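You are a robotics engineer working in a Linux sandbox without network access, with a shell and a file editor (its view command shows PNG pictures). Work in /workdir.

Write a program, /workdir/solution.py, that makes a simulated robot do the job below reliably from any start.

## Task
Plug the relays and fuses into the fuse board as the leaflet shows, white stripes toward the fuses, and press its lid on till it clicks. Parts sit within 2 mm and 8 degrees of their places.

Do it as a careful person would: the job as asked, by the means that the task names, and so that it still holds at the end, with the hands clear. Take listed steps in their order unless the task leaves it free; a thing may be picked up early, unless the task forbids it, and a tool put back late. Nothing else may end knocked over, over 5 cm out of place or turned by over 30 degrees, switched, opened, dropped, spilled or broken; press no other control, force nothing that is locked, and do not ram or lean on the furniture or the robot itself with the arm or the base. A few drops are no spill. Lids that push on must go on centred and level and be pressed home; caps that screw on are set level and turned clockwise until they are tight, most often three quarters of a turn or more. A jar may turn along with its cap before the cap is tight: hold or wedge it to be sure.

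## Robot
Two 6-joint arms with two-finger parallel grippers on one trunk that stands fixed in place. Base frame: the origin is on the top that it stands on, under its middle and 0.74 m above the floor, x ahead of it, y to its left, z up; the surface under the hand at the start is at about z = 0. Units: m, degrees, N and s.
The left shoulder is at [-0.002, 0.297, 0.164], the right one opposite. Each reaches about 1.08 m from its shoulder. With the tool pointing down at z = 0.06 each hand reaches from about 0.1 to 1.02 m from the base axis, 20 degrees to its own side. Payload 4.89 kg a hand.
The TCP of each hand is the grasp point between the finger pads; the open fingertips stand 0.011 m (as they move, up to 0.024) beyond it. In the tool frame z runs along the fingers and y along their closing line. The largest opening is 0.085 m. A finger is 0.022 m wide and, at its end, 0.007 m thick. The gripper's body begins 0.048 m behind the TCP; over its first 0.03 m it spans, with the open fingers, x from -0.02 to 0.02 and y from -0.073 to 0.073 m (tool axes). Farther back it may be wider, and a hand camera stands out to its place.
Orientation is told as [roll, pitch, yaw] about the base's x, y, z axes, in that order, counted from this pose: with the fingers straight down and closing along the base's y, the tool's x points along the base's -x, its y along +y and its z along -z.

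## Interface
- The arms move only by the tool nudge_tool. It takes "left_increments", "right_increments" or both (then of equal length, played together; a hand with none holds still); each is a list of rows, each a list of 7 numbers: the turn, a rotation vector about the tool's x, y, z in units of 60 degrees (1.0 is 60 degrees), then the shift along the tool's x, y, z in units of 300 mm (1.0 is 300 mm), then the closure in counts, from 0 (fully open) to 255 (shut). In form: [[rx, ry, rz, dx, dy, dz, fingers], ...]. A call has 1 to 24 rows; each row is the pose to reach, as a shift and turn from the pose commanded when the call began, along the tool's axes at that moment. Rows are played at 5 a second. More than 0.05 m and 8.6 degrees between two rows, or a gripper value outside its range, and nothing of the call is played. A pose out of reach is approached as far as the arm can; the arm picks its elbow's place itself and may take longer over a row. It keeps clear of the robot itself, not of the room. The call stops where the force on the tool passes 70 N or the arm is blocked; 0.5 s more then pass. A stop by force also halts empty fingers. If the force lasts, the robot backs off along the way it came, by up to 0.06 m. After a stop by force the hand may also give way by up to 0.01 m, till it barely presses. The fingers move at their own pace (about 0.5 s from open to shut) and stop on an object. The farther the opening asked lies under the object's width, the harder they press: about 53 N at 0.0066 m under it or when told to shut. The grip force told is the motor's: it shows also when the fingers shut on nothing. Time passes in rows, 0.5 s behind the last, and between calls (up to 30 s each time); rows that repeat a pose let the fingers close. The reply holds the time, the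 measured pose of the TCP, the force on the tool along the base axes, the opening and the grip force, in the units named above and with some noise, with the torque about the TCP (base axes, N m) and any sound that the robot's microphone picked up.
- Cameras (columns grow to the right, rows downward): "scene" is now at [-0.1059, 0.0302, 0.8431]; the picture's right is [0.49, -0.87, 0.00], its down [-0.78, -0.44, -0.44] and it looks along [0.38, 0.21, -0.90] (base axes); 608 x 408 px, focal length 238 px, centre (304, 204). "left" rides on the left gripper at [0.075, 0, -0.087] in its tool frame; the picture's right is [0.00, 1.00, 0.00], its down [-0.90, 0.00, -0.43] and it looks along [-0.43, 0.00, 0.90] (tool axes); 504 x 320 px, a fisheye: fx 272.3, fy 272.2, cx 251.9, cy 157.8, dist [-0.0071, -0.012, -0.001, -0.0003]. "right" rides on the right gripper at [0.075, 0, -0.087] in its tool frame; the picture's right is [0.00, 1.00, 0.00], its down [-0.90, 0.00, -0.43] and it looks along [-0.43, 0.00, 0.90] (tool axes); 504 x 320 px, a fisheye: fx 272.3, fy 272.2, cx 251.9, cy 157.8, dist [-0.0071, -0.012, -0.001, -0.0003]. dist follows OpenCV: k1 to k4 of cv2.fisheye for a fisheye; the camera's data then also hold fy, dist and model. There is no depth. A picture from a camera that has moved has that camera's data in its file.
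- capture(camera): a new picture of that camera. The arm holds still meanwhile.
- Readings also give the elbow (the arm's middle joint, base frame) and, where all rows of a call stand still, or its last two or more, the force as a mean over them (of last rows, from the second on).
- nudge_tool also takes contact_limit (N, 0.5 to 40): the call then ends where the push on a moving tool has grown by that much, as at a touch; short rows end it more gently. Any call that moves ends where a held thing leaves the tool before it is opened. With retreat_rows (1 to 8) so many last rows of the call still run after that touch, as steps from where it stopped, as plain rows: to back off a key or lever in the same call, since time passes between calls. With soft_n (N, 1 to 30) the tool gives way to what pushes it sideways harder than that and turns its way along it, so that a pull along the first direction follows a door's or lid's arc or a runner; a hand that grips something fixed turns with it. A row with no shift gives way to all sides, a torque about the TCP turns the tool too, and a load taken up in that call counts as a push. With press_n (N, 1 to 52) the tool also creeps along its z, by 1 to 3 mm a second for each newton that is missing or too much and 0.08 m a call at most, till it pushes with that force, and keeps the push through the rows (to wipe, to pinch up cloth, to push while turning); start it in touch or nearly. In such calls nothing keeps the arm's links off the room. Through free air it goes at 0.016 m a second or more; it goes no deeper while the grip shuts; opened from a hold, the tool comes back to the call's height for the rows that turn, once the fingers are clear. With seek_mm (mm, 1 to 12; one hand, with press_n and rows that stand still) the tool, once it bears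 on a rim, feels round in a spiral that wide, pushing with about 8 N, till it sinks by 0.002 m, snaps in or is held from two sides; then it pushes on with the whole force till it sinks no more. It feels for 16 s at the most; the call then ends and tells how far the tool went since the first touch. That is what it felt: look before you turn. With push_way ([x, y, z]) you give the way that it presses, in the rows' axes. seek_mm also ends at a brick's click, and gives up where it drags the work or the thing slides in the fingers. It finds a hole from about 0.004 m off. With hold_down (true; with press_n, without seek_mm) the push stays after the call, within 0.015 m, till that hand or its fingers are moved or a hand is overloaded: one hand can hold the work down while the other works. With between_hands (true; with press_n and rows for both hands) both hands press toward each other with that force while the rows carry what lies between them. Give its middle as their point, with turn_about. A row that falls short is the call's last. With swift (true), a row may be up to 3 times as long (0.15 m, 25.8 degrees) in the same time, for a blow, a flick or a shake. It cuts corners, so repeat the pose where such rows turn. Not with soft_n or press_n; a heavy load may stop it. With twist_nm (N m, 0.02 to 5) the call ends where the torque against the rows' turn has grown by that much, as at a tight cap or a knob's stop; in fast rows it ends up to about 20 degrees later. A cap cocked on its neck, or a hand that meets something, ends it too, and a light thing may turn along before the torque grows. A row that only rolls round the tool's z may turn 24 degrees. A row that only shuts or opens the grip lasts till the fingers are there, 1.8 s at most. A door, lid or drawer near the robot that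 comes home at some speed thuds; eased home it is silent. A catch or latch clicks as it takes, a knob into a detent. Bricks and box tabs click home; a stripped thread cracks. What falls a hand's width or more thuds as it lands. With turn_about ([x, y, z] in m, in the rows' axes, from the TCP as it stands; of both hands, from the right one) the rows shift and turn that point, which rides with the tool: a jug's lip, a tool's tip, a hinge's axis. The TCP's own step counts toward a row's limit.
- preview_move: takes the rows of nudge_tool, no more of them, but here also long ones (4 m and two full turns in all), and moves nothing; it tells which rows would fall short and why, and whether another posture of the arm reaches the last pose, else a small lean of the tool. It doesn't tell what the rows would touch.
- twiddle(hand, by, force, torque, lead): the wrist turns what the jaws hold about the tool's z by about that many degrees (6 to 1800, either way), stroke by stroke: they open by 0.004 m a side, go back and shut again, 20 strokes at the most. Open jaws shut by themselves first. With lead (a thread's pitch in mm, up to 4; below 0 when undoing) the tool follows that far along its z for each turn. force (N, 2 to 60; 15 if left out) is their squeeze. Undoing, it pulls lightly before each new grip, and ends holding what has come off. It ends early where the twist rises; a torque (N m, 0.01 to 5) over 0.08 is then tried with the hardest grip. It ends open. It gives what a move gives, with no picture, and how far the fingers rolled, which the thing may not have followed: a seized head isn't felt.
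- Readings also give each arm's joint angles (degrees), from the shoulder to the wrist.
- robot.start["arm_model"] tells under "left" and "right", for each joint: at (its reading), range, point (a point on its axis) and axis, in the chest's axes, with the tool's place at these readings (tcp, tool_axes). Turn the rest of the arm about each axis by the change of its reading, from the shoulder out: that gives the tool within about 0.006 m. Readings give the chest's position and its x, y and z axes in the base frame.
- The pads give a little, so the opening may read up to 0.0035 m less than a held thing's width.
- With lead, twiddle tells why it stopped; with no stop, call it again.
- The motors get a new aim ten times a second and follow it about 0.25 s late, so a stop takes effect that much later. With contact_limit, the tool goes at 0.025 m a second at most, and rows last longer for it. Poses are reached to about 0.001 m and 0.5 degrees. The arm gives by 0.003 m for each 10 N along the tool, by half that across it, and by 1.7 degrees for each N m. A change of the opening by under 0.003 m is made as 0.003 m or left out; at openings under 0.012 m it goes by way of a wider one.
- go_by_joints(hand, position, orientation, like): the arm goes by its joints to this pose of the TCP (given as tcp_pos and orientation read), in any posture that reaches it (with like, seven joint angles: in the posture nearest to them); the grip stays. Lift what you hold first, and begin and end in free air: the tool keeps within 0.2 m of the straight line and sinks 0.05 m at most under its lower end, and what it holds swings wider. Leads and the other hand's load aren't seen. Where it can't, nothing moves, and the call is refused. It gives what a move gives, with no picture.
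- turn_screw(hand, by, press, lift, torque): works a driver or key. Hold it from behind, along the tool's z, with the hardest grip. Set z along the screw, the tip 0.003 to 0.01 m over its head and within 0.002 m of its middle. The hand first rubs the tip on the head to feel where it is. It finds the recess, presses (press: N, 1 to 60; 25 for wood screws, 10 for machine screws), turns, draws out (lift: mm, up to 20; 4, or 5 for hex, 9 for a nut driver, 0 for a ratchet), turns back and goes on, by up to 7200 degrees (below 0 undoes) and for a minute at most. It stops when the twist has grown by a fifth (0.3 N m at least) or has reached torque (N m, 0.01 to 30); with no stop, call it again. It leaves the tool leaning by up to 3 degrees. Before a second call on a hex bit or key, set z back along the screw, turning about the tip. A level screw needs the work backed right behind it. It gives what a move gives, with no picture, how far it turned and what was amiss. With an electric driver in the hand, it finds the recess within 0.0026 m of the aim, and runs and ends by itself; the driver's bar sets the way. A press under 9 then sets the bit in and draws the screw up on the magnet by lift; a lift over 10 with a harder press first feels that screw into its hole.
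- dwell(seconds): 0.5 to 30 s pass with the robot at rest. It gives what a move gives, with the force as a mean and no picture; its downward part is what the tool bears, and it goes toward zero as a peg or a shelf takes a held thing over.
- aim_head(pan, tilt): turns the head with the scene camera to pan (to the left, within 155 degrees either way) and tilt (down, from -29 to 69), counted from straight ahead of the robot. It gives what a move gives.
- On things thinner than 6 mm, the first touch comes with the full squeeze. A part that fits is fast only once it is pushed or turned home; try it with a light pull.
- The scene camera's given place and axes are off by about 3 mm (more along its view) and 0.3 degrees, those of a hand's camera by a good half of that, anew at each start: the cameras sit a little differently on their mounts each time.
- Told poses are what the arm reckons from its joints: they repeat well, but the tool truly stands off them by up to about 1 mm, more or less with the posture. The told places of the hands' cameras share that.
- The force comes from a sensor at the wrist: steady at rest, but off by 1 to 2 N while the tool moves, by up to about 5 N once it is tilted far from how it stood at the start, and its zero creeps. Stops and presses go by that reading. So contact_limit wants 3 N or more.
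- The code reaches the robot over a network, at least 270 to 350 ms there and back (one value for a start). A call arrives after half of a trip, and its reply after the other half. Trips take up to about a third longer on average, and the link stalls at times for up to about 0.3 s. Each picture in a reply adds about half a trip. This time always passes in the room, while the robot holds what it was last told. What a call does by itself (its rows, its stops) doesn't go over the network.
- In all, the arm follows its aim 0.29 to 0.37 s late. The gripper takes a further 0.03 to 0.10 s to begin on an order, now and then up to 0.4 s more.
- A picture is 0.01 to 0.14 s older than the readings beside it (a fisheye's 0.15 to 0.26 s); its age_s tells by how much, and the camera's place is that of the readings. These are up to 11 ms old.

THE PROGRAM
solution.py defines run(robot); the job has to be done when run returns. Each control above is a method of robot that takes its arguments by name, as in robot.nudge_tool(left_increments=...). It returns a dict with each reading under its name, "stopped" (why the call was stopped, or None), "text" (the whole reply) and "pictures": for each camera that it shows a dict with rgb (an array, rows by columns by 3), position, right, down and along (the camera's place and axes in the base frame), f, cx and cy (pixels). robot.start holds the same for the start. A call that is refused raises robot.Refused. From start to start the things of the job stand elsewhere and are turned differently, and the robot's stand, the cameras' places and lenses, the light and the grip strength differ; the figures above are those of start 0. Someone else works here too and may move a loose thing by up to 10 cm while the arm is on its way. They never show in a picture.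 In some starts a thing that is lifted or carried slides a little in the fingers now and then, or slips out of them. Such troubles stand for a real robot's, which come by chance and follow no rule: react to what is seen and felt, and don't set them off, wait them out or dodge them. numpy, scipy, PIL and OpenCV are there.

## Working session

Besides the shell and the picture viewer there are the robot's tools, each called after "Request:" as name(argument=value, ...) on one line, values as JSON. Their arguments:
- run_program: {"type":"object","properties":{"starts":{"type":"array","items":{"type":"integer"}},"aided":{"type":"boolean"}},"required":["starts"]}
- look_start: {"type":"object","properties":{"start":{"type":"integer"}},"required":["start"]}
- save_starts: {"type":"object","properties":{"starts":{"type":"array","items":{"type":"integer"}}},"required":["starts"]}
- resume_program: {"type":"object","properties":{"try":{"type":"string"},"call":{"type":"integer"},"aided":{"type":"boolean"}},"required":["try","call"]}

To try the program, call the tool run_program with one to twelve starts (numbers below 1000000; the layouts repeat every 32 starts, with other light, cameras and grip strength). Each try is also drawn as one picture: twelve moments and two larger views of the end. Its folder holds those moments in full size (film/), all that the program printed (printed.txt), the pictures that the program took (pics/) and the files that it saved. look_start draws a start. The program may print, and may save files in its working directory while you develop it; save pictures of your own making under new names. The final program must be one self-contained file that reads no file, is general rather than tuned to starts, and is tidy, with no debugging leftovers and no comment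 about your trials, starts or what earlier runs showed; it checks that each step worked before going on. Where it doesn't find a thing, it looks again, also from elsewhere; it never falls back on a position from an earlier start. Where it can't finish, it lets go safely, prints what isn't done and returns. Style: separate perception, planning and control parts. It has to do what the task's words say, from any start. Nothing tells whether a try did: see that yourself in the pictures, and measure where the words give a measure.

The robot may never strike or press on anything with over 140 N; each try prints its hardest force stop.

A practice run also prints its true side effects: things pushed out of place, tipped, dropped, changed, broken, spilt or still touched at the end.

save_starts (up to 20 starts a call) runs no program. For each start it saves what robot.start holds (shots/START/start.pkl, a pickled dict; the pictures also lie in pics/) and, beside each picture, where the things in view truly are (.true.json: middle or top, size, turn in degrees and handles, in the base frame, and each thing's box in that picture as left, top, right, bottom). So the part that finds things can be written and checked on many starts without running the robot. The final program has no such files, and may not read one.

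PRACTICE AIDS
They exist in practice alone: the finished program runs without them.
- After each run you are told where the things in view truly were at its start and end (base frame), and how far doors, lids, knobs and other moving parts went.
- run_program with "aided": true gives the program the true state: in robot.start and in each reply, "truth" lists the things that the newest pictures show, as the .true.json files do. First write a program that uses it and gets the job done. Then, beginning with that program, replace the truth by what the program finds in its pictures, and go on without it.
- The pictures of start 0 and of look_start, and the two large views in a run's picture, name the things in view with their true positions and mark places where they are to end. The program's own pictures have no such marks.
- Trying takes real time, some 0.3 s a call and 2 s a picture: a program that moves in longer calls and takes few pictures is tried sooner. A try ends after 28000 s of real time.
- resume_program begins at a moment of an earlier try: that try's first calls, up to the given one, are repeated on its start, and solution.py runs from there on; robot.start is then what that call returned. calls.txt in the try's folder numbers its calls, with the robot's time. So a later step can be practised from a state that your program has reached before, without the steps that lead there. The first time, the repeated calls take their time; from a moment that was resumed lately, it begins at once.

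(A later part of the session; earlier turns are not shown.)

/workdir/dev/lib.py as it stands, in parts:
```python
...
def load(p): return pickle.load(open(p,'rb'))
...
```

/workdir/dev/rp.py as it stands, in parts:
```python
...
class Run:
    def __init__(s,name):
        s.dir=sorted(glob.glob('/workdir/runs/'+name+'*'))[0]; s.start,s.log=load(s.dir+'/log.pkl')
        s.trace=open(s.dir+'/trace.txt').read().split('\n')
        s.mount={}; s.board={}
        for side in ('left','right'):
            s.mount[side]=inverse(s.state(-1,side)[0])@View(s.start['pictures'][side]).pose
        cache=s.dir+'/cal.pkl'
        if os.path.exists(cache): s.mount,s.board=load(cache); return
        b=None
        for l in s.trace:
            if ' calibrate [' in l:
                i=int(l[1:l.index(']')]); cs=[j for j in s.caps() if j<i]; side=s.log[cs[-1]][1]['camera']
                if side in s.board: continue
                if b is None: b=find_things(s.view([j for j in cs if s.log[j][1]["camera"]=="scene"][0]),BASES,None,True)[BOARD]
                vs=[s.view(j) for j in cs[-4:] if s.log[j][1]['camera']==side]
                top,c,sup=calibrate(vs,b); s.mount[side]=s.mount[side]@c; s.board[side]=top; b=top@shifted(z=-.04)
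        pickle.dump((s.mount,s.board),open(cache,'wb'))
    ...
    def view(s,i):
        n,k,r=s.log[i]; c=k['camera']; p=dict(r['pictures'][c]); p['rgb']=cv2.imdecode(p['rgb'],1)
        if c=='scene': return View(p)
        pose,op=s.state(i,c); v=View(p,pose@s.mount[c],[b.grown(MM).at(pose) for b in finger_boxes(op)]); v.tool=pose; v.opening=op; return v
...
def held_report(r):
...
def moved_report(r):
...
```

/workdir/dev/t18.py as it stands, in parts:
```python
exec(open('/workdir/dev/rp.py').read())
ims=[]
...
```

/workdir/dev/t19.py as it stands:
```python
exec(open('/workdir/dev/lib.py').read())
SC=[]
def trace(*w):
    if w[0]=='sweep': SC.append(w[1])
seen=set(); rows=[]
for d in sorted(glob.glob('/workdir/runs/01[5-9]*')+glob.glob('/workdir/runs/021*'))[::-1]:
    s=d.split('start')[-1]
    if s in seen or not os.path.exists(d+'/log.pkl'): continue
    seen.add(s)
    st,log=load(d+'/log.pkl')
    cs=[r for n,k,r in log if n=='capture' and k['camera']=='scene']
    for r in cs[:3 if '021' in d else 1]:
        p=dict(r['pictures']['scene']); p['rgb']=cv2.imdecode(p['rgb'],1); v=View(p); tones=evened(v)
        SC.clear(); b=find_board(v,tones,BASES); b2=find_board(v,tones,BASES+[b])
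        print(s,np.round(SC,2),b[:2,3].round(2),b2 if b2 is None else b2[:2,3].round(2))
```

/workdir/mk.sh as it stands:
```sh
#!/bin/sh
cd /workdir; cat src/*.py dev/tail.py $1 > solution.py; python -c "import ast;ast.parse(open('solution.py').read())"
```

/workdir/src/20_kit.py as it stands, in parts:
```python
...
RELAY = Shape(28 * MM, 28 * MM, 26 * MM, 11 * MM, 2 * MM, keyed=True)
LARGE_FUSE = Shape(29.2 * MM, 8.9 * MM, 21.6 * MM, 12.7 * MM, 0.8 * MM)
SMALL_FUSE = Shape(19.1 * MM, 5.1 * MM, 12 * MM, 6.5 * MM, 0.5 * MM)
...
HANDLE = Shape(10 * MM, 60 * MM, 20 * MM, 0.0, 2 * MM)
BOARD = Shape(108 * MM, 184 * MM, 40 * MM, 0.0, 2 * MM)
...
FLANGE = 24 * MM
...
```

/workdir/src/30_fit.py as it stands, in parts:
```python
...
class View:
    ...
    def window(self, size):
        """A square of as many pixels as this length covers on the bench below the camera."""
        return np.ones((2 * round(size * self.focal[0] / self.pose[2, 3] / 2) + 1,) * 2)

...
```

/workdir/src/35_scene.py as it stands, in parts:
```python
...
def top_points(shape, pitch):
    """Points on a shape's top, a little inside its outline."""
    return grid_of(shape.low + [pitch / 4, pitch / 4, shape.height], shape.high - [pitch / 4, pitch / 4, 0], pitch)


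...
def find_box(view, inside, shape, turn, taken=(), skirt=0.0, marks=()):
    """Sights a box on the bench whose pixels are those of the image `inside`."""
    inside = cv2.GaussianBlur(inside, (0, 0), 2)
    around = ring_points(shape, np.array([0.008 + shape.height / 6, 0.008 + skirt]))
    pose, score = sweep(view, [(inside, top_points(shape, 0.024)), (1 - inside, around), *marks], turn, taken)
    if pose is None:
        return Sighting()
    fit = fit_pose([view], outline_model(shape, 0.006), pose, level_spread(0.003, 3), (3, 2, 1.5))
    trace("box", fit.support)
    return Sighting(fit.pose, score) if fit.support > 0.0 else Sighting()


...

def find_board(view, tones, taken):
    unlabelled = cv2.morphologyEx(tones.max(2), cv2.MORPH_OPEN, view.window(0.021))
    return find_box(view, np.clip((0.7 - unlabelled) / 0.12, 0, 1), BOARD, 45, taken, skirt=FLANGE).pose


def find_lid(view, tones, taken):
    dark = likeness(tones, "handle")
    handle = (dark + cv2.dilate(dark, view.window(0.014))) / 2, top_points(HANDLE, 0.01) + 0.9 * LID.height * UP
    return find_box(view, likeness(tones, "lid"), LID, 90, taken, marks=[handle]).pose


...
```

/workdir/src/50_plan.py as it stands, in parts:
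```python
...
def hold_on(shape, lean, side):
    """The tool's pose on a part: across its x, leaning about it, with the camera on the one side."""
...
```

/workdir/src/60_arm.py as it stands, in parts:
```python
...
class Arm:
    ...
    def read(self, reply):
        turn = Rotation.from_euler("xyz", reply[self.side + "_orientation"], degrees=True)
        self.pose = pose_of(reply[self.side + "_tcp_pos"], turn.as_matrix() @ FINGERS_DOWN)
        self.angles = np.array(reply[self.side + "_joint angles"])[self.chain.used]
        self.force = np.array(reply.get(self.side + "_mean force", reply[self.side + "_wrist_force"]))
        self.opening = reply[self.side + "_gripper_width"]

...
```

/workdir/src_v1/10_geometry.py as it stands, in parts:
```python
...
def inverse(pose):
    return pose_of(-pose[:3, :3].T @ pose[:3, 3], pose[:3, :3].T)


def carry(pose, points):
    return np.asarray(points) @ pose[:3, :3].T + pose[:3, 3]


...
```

```bash
cd /workdir && python - <<'E'
p='src/35_scene.py'
s=open(p).read()
old=s[s.index('def find_board'):s.index('def find_lid')]
new='''def find_board(view, tones, taken):
    """The board's pose, or None. It is dark, with white labels all over its top."""
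    unlabelled = cv2.morphologyEx(tones.max(2), cv2.MORPH_OPEN, view.window(0.021))
    labels = np.clip(cv2.dilate(tones.min(2) - unlabelled, view.window(0.035)) / 0.2, 0, 1)
    return find_box(view, np.clip((0.66 - unlabelled) / 0.12, 0, 1), BOARD, 45, taken, FLANGE,
                    [(labels, top_points(BOARD, 0.03))]).pose


'''
s=s.replace(old,new)
s=s.replace("if fit.support > 0.0 else","if skirt or fit.support > 0.6 else")
open(p,'w').write(s)
E
python dev/t19.py | paste - -
```

```text
7 [0.93 0.8 ] [0.18 0.01] [ 0.45 -0.18]	7 [0.93 0.8 ] [0.18 0.  ] [ 0.44 -0.19]
7 [0.92 0.79] [0.18 0.  ] [ 0.45 -0.18]	2 [0.91 0.74] [ 0.18 -0.04] [ 0.35 -0.24]
2 [0.92 0.74] [ 0.18 -0.05] [ 0.35 -0.24]	2 [0.91 0.73] [ 0.18 -0.05] [ 0.35 -0.23]
19 [0.87 0.75] [0.18 0.01] [ 0.38 -0.02]	19 [0.87 0.75] [0.18 0.  ] [ 0.52 -0.05]
19 [0.87 0.74] [ 0.18 -0.  ] [ 0.39 -0.01]	10 [0.9  0.76] [ 0.18 -0.01] [ 0.42 -0.08]
10 [0.9  0.77] [ 0.18 -0.01] [ 0.42 -0.06]	10 [0.9  0.75] [ 0.18 -0.01] [ 0.42 -0.07]
6 [0.9  0.75] [ 0.19 -0.05] [ 0.39 -0.16]	46 [0.9  0.76] [0.18 0.01] [ 0.43 -0.1 ]
41 [0.91 0.74] [0.18 0.  ] [ 0.44 -0.11]	39 [0.92 0.77] [0.18 0.01] [ 0.45 -0.18]
33 [0.9  0.71] [0.17 0.  ] [ 0.39 -0.11]	18 [0.9  0.76] [ 0.18 -0.01] [0.43 0.01]
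17 [0.92 0.77] [ 0.17 -0.04] [ 0.43 -0.16]	13 [0.92 0.73] [0.17 0.  ] [0.13 0.11]
12 [0.91 0.71] [0.18 0.  ] [ 0.36 -0.19]	11 [0.91 0.74] [0.17 0.  ] [ 0.42 -0.14]
15 [0.88 0.7 ] [ 0.19 -0.  ] [ 0.34 -0.18]	9 [0.9  0.78] [ 0.18 -0.01] [ 0.43 -0.12]
8 [0.9  0.75] [ 0.18 -0.  ] [ 0.38 -0.2 ]	5 [0.91 0.74] [0.17 0.  ] [ 0.39 -0.04]
16 [0.9  0.74] [0.18 0.01] [0.42 0.05]	14 [0.92 0.74] [0.18 0.  ] [ 0.46 -0.1 ]
4 [0.9  0.74] [ 0.18 -0.  ] [ 0.47 -0.2 ]	3 [0.89 0.75] [ 0.18 -0.  ] [ 0.43 -0.06]
1 [0.92 0.73] [0.18 0.  ] [ 0.39 -0.1 ]	0 [0.89 0.77] [ 0.18 -0.  ] [ 0.45 -0.14]
```

```bash
cd /workdir && ./mk.sh && cat > dev/rep.sh <<'E'
#!/bin/sh
# summary of a batch's traces
cd /workdir/runs
grep -H -E "TROUBLE|seek \[|REFUSED|Traceback|Error" $1*/trace.txt | sed 's/.trace.txt//' | cut -c1-130
grep -H " slide " $1*/trace.txt | awk '{ if ($3>1.6 || $3<-1.6) printf "%s %s; ", $1, $3 }' | sed 's/.trace.txt//g; s/[0-9]*_start//g'; echo
E
chmod +x dev/rep.sh
```

```text
(no output)
```

Request:
run_program(starts=[32,34,35,36,37,38,40,42,43,44,45,47], aided=true)

```text
start 32: the program ran to its end; ended at 611 s after 315 calls; force stops 0; side effects: none; picture: runs/022_start32/film.png
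truly, at the start (base frame, m): large blue fuse middle [0.055, -0.226, 0.022], turned -101.0 degrees; large yellow fuse middle [0.121, -0.2, 0.022], turned -101.0 degrees; large red fuse middle [0.069, -0.151, 0.022], turned -101.0 degrees; large orange fuse middle [0.062, -0.189, 0.022], turned -101.0 degrees; black relay middle [0.007, 0.144, 0.026], turned -112.0 degrees; grey relay middle [0.085, 0.178, 0.026], turned -112.0 degrees; green relay middle [0.03, 0.2, 0.026], turned -112.0 degrees; black relay middle [0.063, 0.122, 0.026], turned -112.0 degrees; clear lid middle [0.227, 0.295, 0.032], turned -69.0 degrees; fuse board leaflet middle [0.484, -0.039, 0.133], turned -84.0 degrees
truly, at the end (base frame, m): large blue fuse middle [0.157, 0.072, 0.045], turned -90.0 degrees; large yellow fuse middle [0.157, 0.049, 0.044], turned -90.0 degrees; large red fuse middle [0.157, 0.026, 0.044], turned -90.0 degrees; large green fuse middle [0.157, 0.003, 0.045], turned -90.0 degrees; large orange fuse middle [0.157, -0.02, 0.045], turned -90.0 degrees; small yellow fuse middle [0.157, -0.041, 0.043], turned -90.0 degrees; small red fuse middle [0.157, -0.06, 0.043], turned -90.0 degrees; small blue fuse middle [0.157, -0.079, 0.043], turned -90.0 degrees; black relay middle [0.207, 0.066, 0.048], turned -90.0 degrees; grey relay middle [0.207, 0.022, 0.048], turned -90.0 degrees; green relay middle [0.207, -0.022, 0.048], turned -90.0 degrees; black relay middle [0.207, -0.066, 0.048], turned -90.0 degrees; clear lid middle [0.18, 0.0, 0.064], turned -90.0 degrees

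start 34: the program ran to its end; ended at 591 s after 318 calls; force stops 0; side effects: none; picture: runs/022_start34/film.png
truly, at the start (base frame, m): large blue fuse middle [0.012, -0.172, 0.022], turned -100.0 degrees; large yellow fuse middle [0.078, -0.145, 0.022], turned -100.0 degrees; large red fuse middle [0.025, -0.098, 0.022], turned -100.0 degrees; large green fuse middle [0.065, -0.22, 0.022], turned -100.0 degrees; large orange fuse middle [0.019, -0.135, 0.022], turned -100.0 degrees; black relay middle [0.078, 0.106, 0.026], turned -88.0 degrees; grey relay middle [0.136, 0.168, 0.026], turned -88.0 degrees; green relay middle [0.076, 0.166, 0.026], turned -88.0 degrees; black relay middle [0.138, 0.108, 0.026], turned -88.0 degrees; clear lid middle [0.334, 0.184, 0.032], turned -93.0 degrees; fuse board leaflet middle [0.407, -0.148, 0.133], turned -94.0 degrees
truly, at the end (base frame, m): large blue fuse middle [0.157, 0.022, 0.045], turned -90.0 degrees; large yellow fuse middle [0.157, -0.001, 0.044], turned -90.0 degrees; large red fuse middle [0.157, -0.024, 0.045], turned -90.0 degrees; large green fuse middle [0.157, -0.047, 0.045], turned -90.0 degrees; large orange fuse middle [0.157, -0.07, 0.045], turned -90.0 degrees; small yellow fuse middle [0.157, -0.091, 0.043], turned -90.0 degrees; small red fuse middle [0.157, -0.11, 0.043], turned -90.0 degrees; small blue fuse middle [0.157, -0.129, 0.043], turned -90.0 degrees; black relay middle [0.207, 0.016, 0.048], turned -90.0 degrees; grey relay middle [0.207, -0.028, 0.048], turned -90.0 degrees; green relay middle [0.207, -0.072, 0.048], turned -90.0 degrees; black relay middle [0.207, -0.116, 0.048], turned -90.0 degrees; clear lid middle [0.18, -0.05, 0.064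], turned -90.0 degrees

start 35: the program ran to its end; ended at 601 s after 313 calls; force stops 0; side effects: none; picture: runs/022_start35/film.png
truly, at the start (base frame, m): large blue fuse middle [0.226, -0.232, 0.022], turned -73.0 degrees; large yellow fuse middle [0.272, -0.178, 0.022], turned -73.0 degrees; large red fuse middle [0.204, -0.16, 0.022], turned -73.0 degrees; large green fuse middle [0.294, -0.251, 0.022], turned -73.0 degrees; large orange fuse middle [0.215, -0.196, 0.022], turned -73.0 degrees; small yellow fuse middle [0.283, -0.215, 0.021], turned -73.0 degrees; small red fuse middle [0.237, -0.269, 0.021], turned -73.0 degrees; small blue fuse middle [0.261, -0.142, 0.021], turned -73.0 degrees; black relay middle [0.007, 0.2, 0.026], turned -97.0 degrees; grey relay middle [0.074, 0.252, 0.026], turned -97.0 degrees; green relay middle [0.014, 0.26, 0.026], turned -97.0 degrees; black relay middle [0.066, 0.193, 0.026], turned -97.0 degrees; clear lid middle [0.231, 0.229, 0.032], turned -88.0 degrees; fuse board leaflet middle [0.466, 0.042, 0.133], turned -85.0 degrees; fuse block middle [0.249, -0.205, 0.009], turned -73.0 degrees
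truly, at the end (base frame, m): large blue fuse middle [0.157, 0.072, 0.044], turned -90.0 degrees; large yellow fuse middle [0.157, 0.049, 0.045], turned -90.0 degrees; large red fuse middle [0.157, 0.026, 0.044], turned -90.0 degrees; large green fuse middle [0.157, 0.003, 0.045], turned -90.0 degrees; large orange fuse middle [0.157, -0.02, 0.044], turned -90.0 degrees; small yellow fuse middle [0.157, -0.041, 0.043], turned -90.0 degrees; small red fuse middle [0.157, -0.06, 0.043], turned -90.0 degrees; small blue fuse middle [0.157, -0.079, 0.043], turned -90.0 degrees; black relay middle [0.207, 0.066, 0.048], turned -90.0 degrees; grey relay middle [0.207, 0.022, 0.048], turned -90.0 degrees; green relay middle [0.207, -0.022, 0.048], turned -90.0 degrees; black relay middle [0.207, -0.066, 0.048], turned -90.0 degrees; clear lid middle [0.18, 0.0, 0.064], turned -90.0 degrees

start 36: the program ran to its end; ended at 571 s after 305 calls; force stops 0; side effects: none; picture: runs/022_start36/film.png
truly, at the start (base frame, m): large blue fuse middle [0.026, -0.198, 0.022], turned -108.0 degrees; large yellow fuse middle [0.095, -0.181, 0.022], turned -108.0 degrees; large red fuse middle [0.05, -0.126, 0.022], turned -108.0 degrees; large green fuse middle [0.071, -0.253, 0.022], turned -108.0 degrees; large orange fuse middle [0.038, -0.162, 0.022], turned -108.0 degrees; small blue fuse middle [0.107, -0.145, 0.021], turned -108.0 degrees; black relay middle [0.047, 0.125, 0.026], turned -86.0 degrees; grey relay middle [0.102, 0.189, 0.026], turned -86.0 degrees; green relay middle [0.042, 0.185, 0.026], turned -86.0 degrees; black relay middle [0.107, 0.129, 0.026], turned -86.0 degrees; clear lid middle [0.286, 0.224, 0.032], turned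 -97.0 degrees; fuse board leaflet middle [0.501, -0.096, 0.133], turned -82.0 degrees; fuse block middle [0.061, -0.189, 0.009], turned -108.0 degrees
truly, at the end (base frame, m): large blue fuse middle [0.157, 0.072, 0.044], turned -90.0 degrees; large yellow fuse middle [0.157, 0.049, 0.045], turned -90.0 degrees; large red fuse middle [0.157, 0.026, 0.045], turned -90.0 degrees; large green fuse middle [0.157, 0.003, 0.045], turned -90.0 degrees; large orange fuse middle [0.157, -0.02, 0.045], turned -90.0 degrees; small yellow fuse middle [0.157, -0.041, 0.043], turned -90.0 degrees; small red fuse middle [0.157, -0.06, 0.043], turned -90.0 degrees; small blue fuse middle [0.157, -0.079, 0.043], turned -90.0 degrees; black relay middle [0.207, 0.066, 0.048], turned -90.0 degrees; grey relay middle [0.207, 0.022, 0.048], turned -90.0 degrees; green relay middle [0.207, -0.022, 0.048], turned -90.0 degrees; black relay middle [0.207, -0.066, 0.048], turned -90.0 degrees; clear lid middle [0.18, 0.0, 0.064], turned -90.0 degrees

start 37: the program ran to its end; ended at 595 s after 308 calls; force stops 0; side effects: none; picture: runs/022_start37/film.png
truly, at the start (base frame, m): large blue fuse middle [0.043, -0.202, 0.022], turned -127.0 degrees; large yellow fuse middle [0.114, -0.208, 0.022], turned -127.0 degrees; large red fuse middle [0.09, -0.142, 0.022], turned -127.0 degrees; large green fuse middle [0.068, -0.269, 0.022], turned -127.0 degrees; large orange fuse middle [0.066, -0.172, 0.022], turned -127.0 degrees; small blue fuse middle [0.137, -0.178, 0.021], turned -127.0 degrees; black relay middle [0.017, 0.198, 0.026], turned -113.0 degrees; grey relay middle [0.096, 0.23, 0.026], turned -113.0 degrees; green relay middle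 [0.04, 0.253, 0.026], turned -113.0 degrees; black relay middle [0.072, 0.174, 0.026], turned -113.0 degrees; clear lid middle [0.228, 0.231, 0.032], turned -89.0 degrees; fuse board leaflet middle [0.457, 0.031, 0.133], turned -100.0 degrees; fuse block middle [0.079, -0.205, 0.009], turned -127.0 degrees
truly, at the end (base frame, m): large blue fuse middle [0.157, 0.072, 0.044], turned -90.0 degrees; large yellow fuse middle [0.157, 0.049, 0.045], turned -90.0 degrees; large red fuse middle [0.157, 0.026, 0.045], turned -90.0 degrees; large green fuse middle [0.157, 0.003, 0.044], turned -90.0 degrees; large orange fuse middle [0.157, -0.02, 0.045], turned -90.0 degrees; small yellow fuse middle [0.157, -0.041, 0.043], turned -90.0 degrees; small red fuse middle [0.157, -0.06, 0.043], turned -90.0 degrees; small blue fuse middle [0.157, -0.079, 0.043], turned -90.0 degrees; black relay middle [0.207, -0.066, 0.048], turned -90.0 degrees; grey relay middle [0.207, 0.022, 0.048], turned -90.0 degrees; green relay middle [0.207, -0.022, 0.048], turned -90.0 degrees; black relay middle [0.207, 0.066, 0.048], turned -90.0 degrees; clear lid middle [0.18, 0.0, 0.064], turned -90.0 degrees

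start 38: the program ran to its end; ended at 581 s after 320 calls; force stops 0; side effects: none; picture: runs/022_start38/film.png
truly, at the start (base frame, m): large blue fuse middle [0.018, -0.201, 0.022], turned -94.0 degrees; large yellow fuse middle [0.081, -0.167, 0.022], turned -94.0 degrees; large red fuse middle [0.023, -0.126, 0.022], turned -94.0 degrees; large green fuse middle [0.076, -0.243, 0.022], turned -94.0 degrees; large orange fuse middle [0.021, -0.164, 0.022], turned -94.0 degrees; black relay middle [0.008, 0.147, 0.026], turned -92.0 degrees; grey relay middle [0.07, 0.205, 0.026], turned -92.0 degrees; green relay middle [0.01, 0.207, 0.026], turned -92.0 degrees; black relay middle [0.068, 0.145, 0.026], turned -92.0 degrees; clear lid middle [0.238, 0.193, 0.032], turned -88.0 degrees; fuse board leaflet middle [0.433, -0.073, 0.133], turned -96.0 degrees
truly, at the end (base frame, m): large blue fuse middle [0.157, 0.022, 0.045], turned -90.0 degrees; large yellow fuse middle [0.157, -0.001, 0.044], turned -90.0 degrees; large red fuse middle [0.157, -0.024, 0.045], turned -90.0 degrees; large green fuse middle [0.157, -0.047, 0.045], turned -90.0 degrees; large orange fuse middle [0.157, -0.07, 0.044], turned -90.0 degrees; small yellow fuse middle [0.157, -0.091, 0.043], turned -90.0 degrees; small red fuse middle [0.157, -0.11, 0.043], turned -90.0 degrees; small blue fuse middle [0.157, -0.129, 0.043], turned -90.0 degrees; black relay middle [0.207, 0.016, 0.048], turned -90.0 degrees; grey relay middle [0.207, -0.028, 0.048], turned -90.0 degrees; green relay middle [0.207, -0.072, 0.048], turned -90.0 degrees; black relay middle [0.207, -0.116, 0.048], turned -90.0 degrees; clear lid middle [0.18, -0.05, 0.064], turned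 -90.0 degrees

start 40: the program ran to its end; ended at 602 s after 307 calls; force stops 0; side effects: none; picture: runs/022_start40/film.png
truly, at the start (base frame, m): large blue fuse middle [0.173, -0.278, 0.022], turned -117.0 degrees; large yellow fuse middle [0.244, -0.271, 0.022], turned -117.0 degrees; large red fuse middle [0.207, -0.21, 0.022], turned -117.0 degrees; large green fuse middle [0.21, -0.339, 0.022], turned -117.0 degrees; large orange fuse middle [0.19, -0.244, 0.022], turned -117.0 degrees; small yellow fuse middle [0.227, -0.305, 0.021], turned -117.0 degrees; small red fuse middle [0.156, -0.312, 0.021], turned -117.0 degrees; small blue fuse middle [0.261, -0.237, 0.021], turned -117.0 degrees; black relay middle [0.044, 0.185, 0.026], turned -97.0 degrees; grey relay middle [0.112, 0.237, 0.026], turned -97.0 degrees; green relay middle [0.052, 0.245, 0.026], turned -97.0 degrees; black relay middle [0.104, 0.177, 0.026], turned -97.0 degrees; clear lid middle [0.298, 0.249, 0.032], turned -86.0 degrees; fuse block middle [0.208, -0.275, 0.009], turned -117.0 degrees; fuse board leaflet middle [0.426, -0.097, 0.133], turned -89.0 degrees
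truly, at the end (base frame, m): large blue fuse middle [0.157, 0.072, 0.044], turned -90.0 degrees; large yellow fuse middle [0.157, 0.049, 0.044], turned -90.0 degrees; large red fuse middle [0.157, 0.026, 0.045], turned -90.0 degrees; large green fuse middle [0.157, 0.003, 0.044], turned -90.0 degrees; large orange fuse middle [0.157, -0.02, 0.044], turned -90.0 degrees; small yellow fuse middle [0.157, -0.041, 0.043], turned -90.0 degrees; small red fuse middle [0.157, -0.06, 0.043], turned -90.0 degrees; small blue fuse middle [0.157, -0.079, 0.043], turned -90.0 degrees; black relay middle [0.207, 0.066, 0.048], turned -90.0 degrees; grey relay middle [0.207, 0.022, 0.048], turned -90.0 degrees; green relay middle [0.207, -0.022, 0.048], turned -90.0 degrees; black relay middle [0.207, -0.066, 0.048], turned -90.0 degrees; clear lid middle [0.18, 0.0, 0.064], turned -90.0 degrees

start 42: the program ran to its end; ended at 593 s after 315 calls; force stops 0; side effects: none; picture: runs/022_start42/film.png
truly, at the start (base frame, m): large blue fuse middle [0.198, -0.309, 0.022], turned -95.0 degrees; large yellow fuse middle [0.261, -0.277, 0.022], turned -95.0 degrees; large red fuse middle [0.205, -0.233, 0.022], turned -95.0 degrees; large green fuse middle [0.254, -0.352, 0.022], turned -95.0 degrees; large orange fuse middle [0.201, -0.271, 0.022], turned -95.0 degrees; small yellow fuse middle [0.257, -0.314, 0.021], turned -95.0 degrees; small red fuse middle [0.194, -0.347, 0.021], turned -95.0 degrees; small blue fuse middle [0.264, -0.239, 0.021], turned -95.0 degrees; black relay middle [0.034, 0.135, 0.026], turned -114.0 degrees; grey relay middle [0.113, 0.166, 0.026], turned -114.0 degrees; green relay middle [0.058, 0.19, 0.026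], turned -114.0 degrees; black relay middle [0.089, 0.111, 0.026], turned -114.0 degrees; clear lid middle [0.252, 0.271, 0.032], turned -101.0 degrees; fuse board leaflet middle [0.482, 0.018, 0.133], turned -98.0 degrees; fuse block middle [0.229, -0.293, 0.009], turned -95.0 degrees
truly, at the end (base frame, m): large blue fuse middle [0.157, 0.072, 0.044], turned -90.0 degrees; large yellow fuse middle [0.157, 0.049, 0.044], turned -90.0 degrees; large red fuse middle [0.157, 0.026, 0.044], turned -90.0 degrees; large green fuse middle [0.157, 0.003, 0.044], turned -90.0 degrees; large orange fuse middle [0.157, -0.02, 0.045], turned -90.0 degrees; small yellow fuse middle [0.157, -0.041, 0.043], turned -90.0 degrees; small red fuse middle [0.157, -0.06, 0.043], turned -90.0 degrees; small blue fuse middle [0.157, -0.079, 0.043], turned -90.0 degrees; black relay middle [0.207, 0.066, 0.048], turned -90.0 degrees; grey relay middle [0.207, 0.022, 0.048], turned -90.0 degrees; green relay middle [0.207, -0.022, 0.048], turned -90.0 degrees; black relay middle [0.207, -0.066, 0.048], turned -90.0 degrees; clear lid middle [0.18, 0.0, 0.064], turned -90.0 degrees

start 43: the program ran to its end; ended at 613 s after 320 calls; force stops 0; side effects: none; picture: runs/022_start43/film.png
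truly, at the start (base frame, m): large blue fuse middle [0.125, -0.259, 0.022], turned -124.0 degrees; large yellow fuse middle [0.196, -0.261, 0.022], turned -124.0 degrees; large red fuse middle [0.167, -0.196, 0.022], turned -124.0 degrees; large green fuse middle [0.153, -0.324, 0.022], turned -124.0 degrees; large orange fuse middle [0.146, -0.228, 0.022], turned -124.0 degrees; small yellow fuse middle [0.174, -0.293, 0.021], turned -124.0 degrees; small red fuse middle [0.103, -0.291, 0.021], turned -124.0 degrees; small blue fuse middle [0.217, -0.23, 0.021], turned -124.0 degrees; black relay middle [0.066, 0.214, 0.026], turned -94.0 degrees; grey relay middle [0.13, 0.269, 0.026], turned -94.0 degrees; green relay middle [0.07, 0.274, 0.026], turned -94.0 degrees; black relay middle [0.126, 0.21, 0.026], turned -94.0 degrees; clear lid middle [0.243, 0.259, 0.032], turned -89.0 degrees; fuse board leaflet middle [0.466, -0.046, 0.133], turned -83.0 degrees; fuse block middle [0.16, -0.26, 0.009], turned -124.0 degrees
truly, at the end (base frame, m): large blue fuse middle [0.157, 0.072, 0.045], turned -90.0 degrees; large yellow fuse middle [0.157, 0.049, 0.045], turned -90.0 degrees; large red fuse middle [0.157, 0.026, 0.044], turned -90.0 degrees; large green fuse middle [0.157, 0.003, 0.045], turned -90.0 degrees; large orange fuse middle [0.157, -0.02, 0.045], turned -90.0 degrees; small yellow fuse middle [0.157, -0.041, 0.043], turned -90.0 degrees; small red fuse middle [0.157, -0.06, 0.043], turned -90.0 degrees; small blue fuse middle [0.157, -0.079, 0.043], turned -90.0 degrees; black relay middle [0.207, 0.066, 0.048], turned -90.0 degrees; grey relay middle [0.207, 0.022, 0.048], turned -90.0 degrees; green relay middle [0.207, -0.022, 0.048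], turned -90.0 degrees; black relay middle [0.207, -0.066, 0.048], turned -90.0 degrees; clear lid middle [0.18, 0.0, 0.064], turned -90.0 degrees

start 44: the program ran to its end; ended at 591 s after 307 calls; force stops 0; side effects: none; picture: runs/022_start44/film.png
truly, at the start (base frame, m): large blue fuse middle [0.037, -0.192, 0.022], turned -93.0 degrees; large yellow fuse middle [0.099, -0.157, 0.022], turned -93.0 degrees; large red fuse middle [0.041, -0.116, 0.022], turned -93.0 degrees; large green fuse middle [0.095, -0.233, 0.022], turned -93.0 degrees; large orange fuse middle [0.039, -0.154, 0.022], turned -93.0 degrees; small yellow fuse middle [0.097, -0.195, 0.021], turned -93.0 degrees; small blue fuse middle [0.101, -0.12, 0.021], turned -93.0 degrees; black relay middle [0.024, 0.205, 0.026], turned -76.0 degrees; green relay middle [0.01, 0.264, 0.026], turned -76.0 degrees; black relay middle [0.082, 0.22, 0.026], turned -76.0 degrees; clear lid middle [0.27, 0.274, 0.032], turned -58.0 degrees; fuse board leaflet middle [0.39, -0.08, 0.133], turned -82.0 degrees
truly, at the end (base frame, m): large blue fuse middle [0.157, 0.072, 0.045], turned -90.0 degrees; large yellow fuse middle [0.157, 0.049, 0.045], turned -90.0 degrees; large red fuse middle [0.157, 0.026, 0.044], turned -90.0 degrees; large green fuse middle [0.157, 0.003, 0.045], turned -90.0 degrees; large orange fuse middle [0.157, -0.02, 0.045], turned -90.0 degrees; small yellow fuse middle [0.157, -0.041, 0.043], turned -90.0 degrees; small red fuse middle [0.157, -0.06, 0.043], turned -90.0 degrees; small blue fuse middle [0.157, -0.079, 0.043], turned -90.0 degrees; black relay middle [0.207, 0.066, 0.048], turned -90.0 degrees; grey relay middle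 [0.207, 0.022, 0.048], turned -90.0 degrees; green relay middle [0.207, -0.022, 0.048], turned -90.0 degrees; black relay middle [0.207, -0.066, 0.048], turned -90.0 degrees; clear lid middle [0.18, 0.0, 0.064], turned -90.0 degrees

start 45: the program ran to its end; ended at 548 s after 306 calls; force stops 0; side effects: none; picture: runs/022_start45/film.png
truly, at the start (base frame, m): large blue fuse middle [0.054, -0.199, 0.022], turned -62.0 degrees; large yellow fuse middle [0.089, -0.138, 0.022], turned -62.0 degrees; large red fuse middle [0.018, -0.132, 0.022], turned -62.0 degrees; large green fuse middle [0.125, -0.205, 0.022], turned -62.0 degrees; large orange fuse middle [0.036, -0.166, 0.022], turned -62.0 degrees; black relay middle [0.069, 0.154, 0.026], turned -92.0 degrees; grey relay middle [0.131, 0.212, 0.026], turned -92.0 degrees; green relay middle [0.071, 0.214, 0.026], turned -92.0 degrees; black relay middle [0.129, 0.152, 0.026], turned -92.0 degrees; clear lid middle [0.25, 0.258, 0.032], turned -85.0 degrees; fuse board leaflet middle [0.462, -0.125, 0.133], turned -70.0 degrees
truly, at the end (base frame, m): large blue fuse middle [0.157, 0.072, 0.045], turned -90.0 degrees; large yellow fuse middle [0.157, 0.049, 0.045], turned -90.0 degrees; large red fuse middle [0.157, 0.026, 0.044], turned -90.0 degrees; large green fuse middle [0.157, 0.003, 0.045], turned -90.0 degrees; large orange fuse middle [0.157, -0.02, 0.045], turned -90.0 degrees; small yellow fuse middle [0.157, -0.041, 0.043], turned -90.0 degrees; small red fuse middle [0.157, -0.06, 0.043], turned -90.0 degrees; small blue fuse middle [0.157, -0.079, 0.043], turned -90.0 degrees; black relay middle [0.207, 0.066, 0.048], turned -90.0 degrees; grey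 relay middle [0.207, 0.022, 0.048], turned -90.0 degrees; green relay middle [0.207, -0.022, 0.048], turned -90.0 degrees; black relay middle [0.207, -0.066, 0.048], turned -90.0 degrees; clear lid middle [0.18, 0.0, 0.064], turned -90.0 degrees

start 47: the program ran to its end; ended at 594 s after 313 calls; force stops 0; side effects: none; picture: runs/022_start47/film.png
truly, at the start (base frame, m): large blue fuse middle [0.09, -0.257, 0.022], turned -100.0 degrees; large yellow fuse middle [0.156, -0.231, 0.022], turned -100.0 degrees; large red fuse middle [0.104, -0.183, 0.022], turned -100.0 degrees; large green fuse middle [0.143, -0.305, 0.022], turned -100.0 degrees; large orange fuse middle [0.097, -0.22, 0.022], turned -100.0 degrees; small yellow fuse middle [0.149, -0.268, 0.021], turned -100.0 degrees; small red fuse middle [0.083, -0.295, 0.021], turned -100.0 degrees; small blue fuse middle [0.163, -0.193, 0.021], turned -100.0 degrees; black relay middle [0.04, 0.128, 0.026], turned -84.0 degrees; grey relay middle [0.093, 0.194, 0.026], turned -84.0 degrees; green relay middle [0.033, 0.188, 0.026], turned -84.0 degrees; black relay middle [0.099, 0.134, 0.026], turned -84.0 degrees; clear lid middle [0.313, 0.267, 0.032], turned -107.0 degrees; fuse board leaflet middle [0.398, -0.088, 0.133], turned -104.0 degrees; fuse block middle [0.123, -0.244, 0.009], turned -100.0 degrees
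truly, at the end (base frame, m): large blue fuse middle [0.157, 0.072, 0.045], turned -90.0 degrees; large yellow fuse middle [0.157, 0.049, 0.045], turned -90.0 degrees; large red fuse middle [0.157, 0.026, 0.045], turned -90.0 degrees; large green fuse middle [0.157, 0.003, 0.044], turned -90.0 degrees; large orange fuse middle [0.157, -0.02, 0.045], turned -90.0 degrees; small yellow fuse middle [0.157, -0.041, 0.043], turned -90.0 degrees; small red fuse middle [0.157, -0.06, 0.043], turned -90.0 degrees; small blue fuse middle [0.157, -0.079, 0.043], turned -90.0 degrees; black relay middle [0.207, 0.066, 0.048], turned -90.0 degrees; grey relay middle [0.207, 0.022, 0.048], turned -90.0 degrees; green relay middle [0.207, -0.022, 0.048], turned -90.0 degrees; black relay middle [0.207, -0.066, 0.048], turned -90.0 degrees; clear lid middle [0.18, 0.0, 0.064], turned -90.0 degrees
```

```bash
cd /workdir && dev/rep.sh 022
```

```text
022_start35:[234] seek [158.3 -81.3  69.4] [-0.92 -0.7   7.76] False
32:[43] 4.000; 32:[181] 3.000; 35:[190] 4.000; 37:[94] 6.500; 38:[63] 3.500; 38:[260] 2.000; 45:[135] 4.000; 
```

```bash
cd /workdir && cat > dev/t20.py <<'E'
exec(open('/workdir/dev/rp.py').read())
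for d in sorted(glob.glob('/workdir/runs/'+sys.argv[1]+'*')):
    r=Run.__new__(Run); r.dir=d; r.start,r.log=load(d+'/log.pkl'); r.trace=open(d+'/trace.txt').read().split('\n')
    print(d[-8:],end=' ')
    moved_report(r)
    est={int(l[1:l.index(']')])-1:float(l.split()[2]) for l in r.trace if ' slide ' in l}
    nominal={'relay':None}
    out=[]
    for i,name,p,tilt,lean in held_report(r):
        kind='lid' if 'lid' in name else 'relay' if 'relay' in name else name.split()[0]
        shape={'lid':HANDLE,'relay':RELAY,'large':LARGE_FUSE,'small':SMALL_FUSE}[kind]
        c=(0,0,-0.012) if kind=='lid' else (0,0,(shape.height-shape.pins)/2)
        z0=carry(inverse(hold_on(shape,lean,1)),c)[2]*1e3
        s=(p[2]-z0)
        if abs(s)>1.5 or abs(est.get(i,0))>1.6: out.append('%s[%d] true %.1f est %s'%(kind,i,s,est.get(i)))
    print('; '.join(out))
E
python dev/t20.py 019; python dev/t20.py 022; grep -B8 -A8 "seek \[" runs/022_start35/trace.txt | cut -c1-120
```

```text
_start10 small[233] true 3.9 est 4.0
_start11 relay[35] true 4.3 est 3.0; relay[73] true 3.2 est 2.0; lid[311] true 5.0 est 4.5
_start12 
_start13 
_start17 relay[53] true 4.0 est 4.0; large[195] true 2.9 est 3.0
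_start18 
_start19 large[168] true 1.8 est 1.0
_start33 
_start39 
_start41 large[142] true 2.4 est 3.5; small[271] true 2.4 est 2.0
_start46 
9_start6 large[219] true 1.7 est 2.5
_start32 relay[42] true 3.8 est 4.0; large[180] true 1.8 est 3.0
_start34 
_start35   moved 48 clear lid (array([0.231, 0.229, 0.032]), -88.0, 44) [0.241 0.312 0.032] -88.0
large[189] true 4.0 est 4.0
_start36 
_start37 relay[93] true 6.7 est 6.5
_start38 relay[62] true 3.8 est 3.5; small[259] true 1.8 est 2.0
_start40 
_start42 
_start43 
_start44 
_start45 large[134] true 3.8 est 4.0
_start47 
[218] hold blue 0.0000 -90.000
[221] measure blue [ 0.18 -0.4   0.    0.    0.    0.04] 0.735 0.804
[222] settle [ 0.4  -0.43 -0.04]
[227] slide 0.0000 0.611
[228] settle [0.29 0.67 0.03]
[229] settle [ 0.29  0.67 -0.07]
[231] push 12 -0.800 [-1.19 -0.65  8.5 ] False
[232] push 22 -0.900 [-2.15  1.9  17.2 ] False
[234] seek [158.3 -81.3  69.4] [-0.92 -0.7   7.76] False
[235] push 18 0.1000 [-13.59   1.28  25.2 ] True
[239] measure blue [ 0.31 -0.87  0.   -0.    0.    0.09] 0.816 0.715
[239] step the small 10 A fuse
[240] hold red 0.0000 -90.000
[243] measure red [-0.13 -0.4   0.   -0.   -0.    0.05] 0.755 0.739
[244] settle [-1.28 -1.32  1.56]
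[245] settle [-1.18 -0.02  1.56]
[251] slide 0.500 0.709
```

```bash
cd /workdir && cat > dev/t21.py <<'E'
exec(open('/workdir/dev/rp.py').read())
d=glob.glob('/workdir/runs/'+sys.argv[1])[0]; st,log=load(d+'/log.pkl'); side=sys.argv[2]
for i in range(int(sys.argv[3]),int(sys.argv[4])):
    n,k,r=log[i]
    rows=k.get(side+'_increments')
    if isinstance(r,dict) and side+'_tcp_pos' in r:
        print(i,n,{a:b for a,b in k.items() if 'incr' not in a},len(rows) if rows else '',np.round(np.array(rows[-1])*[60,60,60,300,300,300,1],1) if rows else '',np.array(r[side+'_tcp_pos'])*1e3,r[side+'_orientation'],r[side+'_wrist_force'],r[side+'_gripper_width'],r['stopped'] or '')
    else: print(i,n)
E
python dev/t21.py 022_start35 left 238 250; grep -h "settle" runs/019*/trace.txt runs/022*/trace.txt | tr -d '[]' | awk '{m=$3; if(m<0)m=-m; n=$4; if(n<0)n=-n; if(n>m)m=n; z=$5; if(z<0)z=-z; h[int(m*4)]++; g[int(z*4)]++} END{for(i=0;i<10;i++) print i/4, h[i], g[i]}'
```

```text
238 capture
239 preview_move
240 nudge_tool {} 3 [  0.    0.    0.    0.    0.    0.  161.7] [160.7 -79.5  94.1] [0.1, 4.3, -90.0] [-1.1, 0.6, -0.9] 0.0308 
241 nudge_tool {} 11 [   0.1   -4.1  -16.9 -190.    78.8   19.3  161.7] [ 239.4 -267.1   60.2] [0.8, 0.1, -73.0] [-0.2, 0.2, 0.0] 0.0308 
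242 capture
243 nudge_tool {'contact_limit': 6} 3 [  0.2  -0.   -0.   -0.8  -0.9  17.2 161.7] [ 238.7 -268.1   43.3] [0.3, 0.3, -73.0] [-0.4, 0.1, -0.5] 0.0308 
244 nudge_tool {} 2 [  0.    0.    0.   -0.6  -1.1  -0.  161.7] [ 238.6 -269.4   43.3] [0.3, 0.3, -73.0] [0.1, -0.1, -0.5] 0.0308 
245 nudge_tool {} 2 [  0.    0.    0.    0.2  -0.8  -0.  161.7] [ 237.6 -269.3   43.4] [0.3, 0.3, -73.0] [-0.3, 0.7, -0.7] 0.0308 
246 nudge_tool {} 3 [  0.   0.   0.   0.   0.   0. 255.] [ 237.6 -269.3   43.4] [0.3, 0.3, -73.0] [-0.1, 0.3, 0.2] 0.0192 
247 nudge_tool {} 5 [  0.    0.    0.    0.    0.  -12.5 255. ] [ 237.4 -269.2   55. ] [0.3, 0.3, -73.0] [-0.1, 0.1, -1.0] 0.0192 
248 preview_move
249 nudge_tool {} 11 [  0.1   0.2  17.1 223.3 -14.5 -27.  255. ] [158.3 -59.9  82.9] [0.0, 0.5, -90.3] [-0.3, -0.1, -0.7] 0.0192 
0 194 352
0.25 312 218
0.5 139 77
0.75 17 15
1 2 2
1.25 2 
1.5  2
1.75  
2  
2.25  
```

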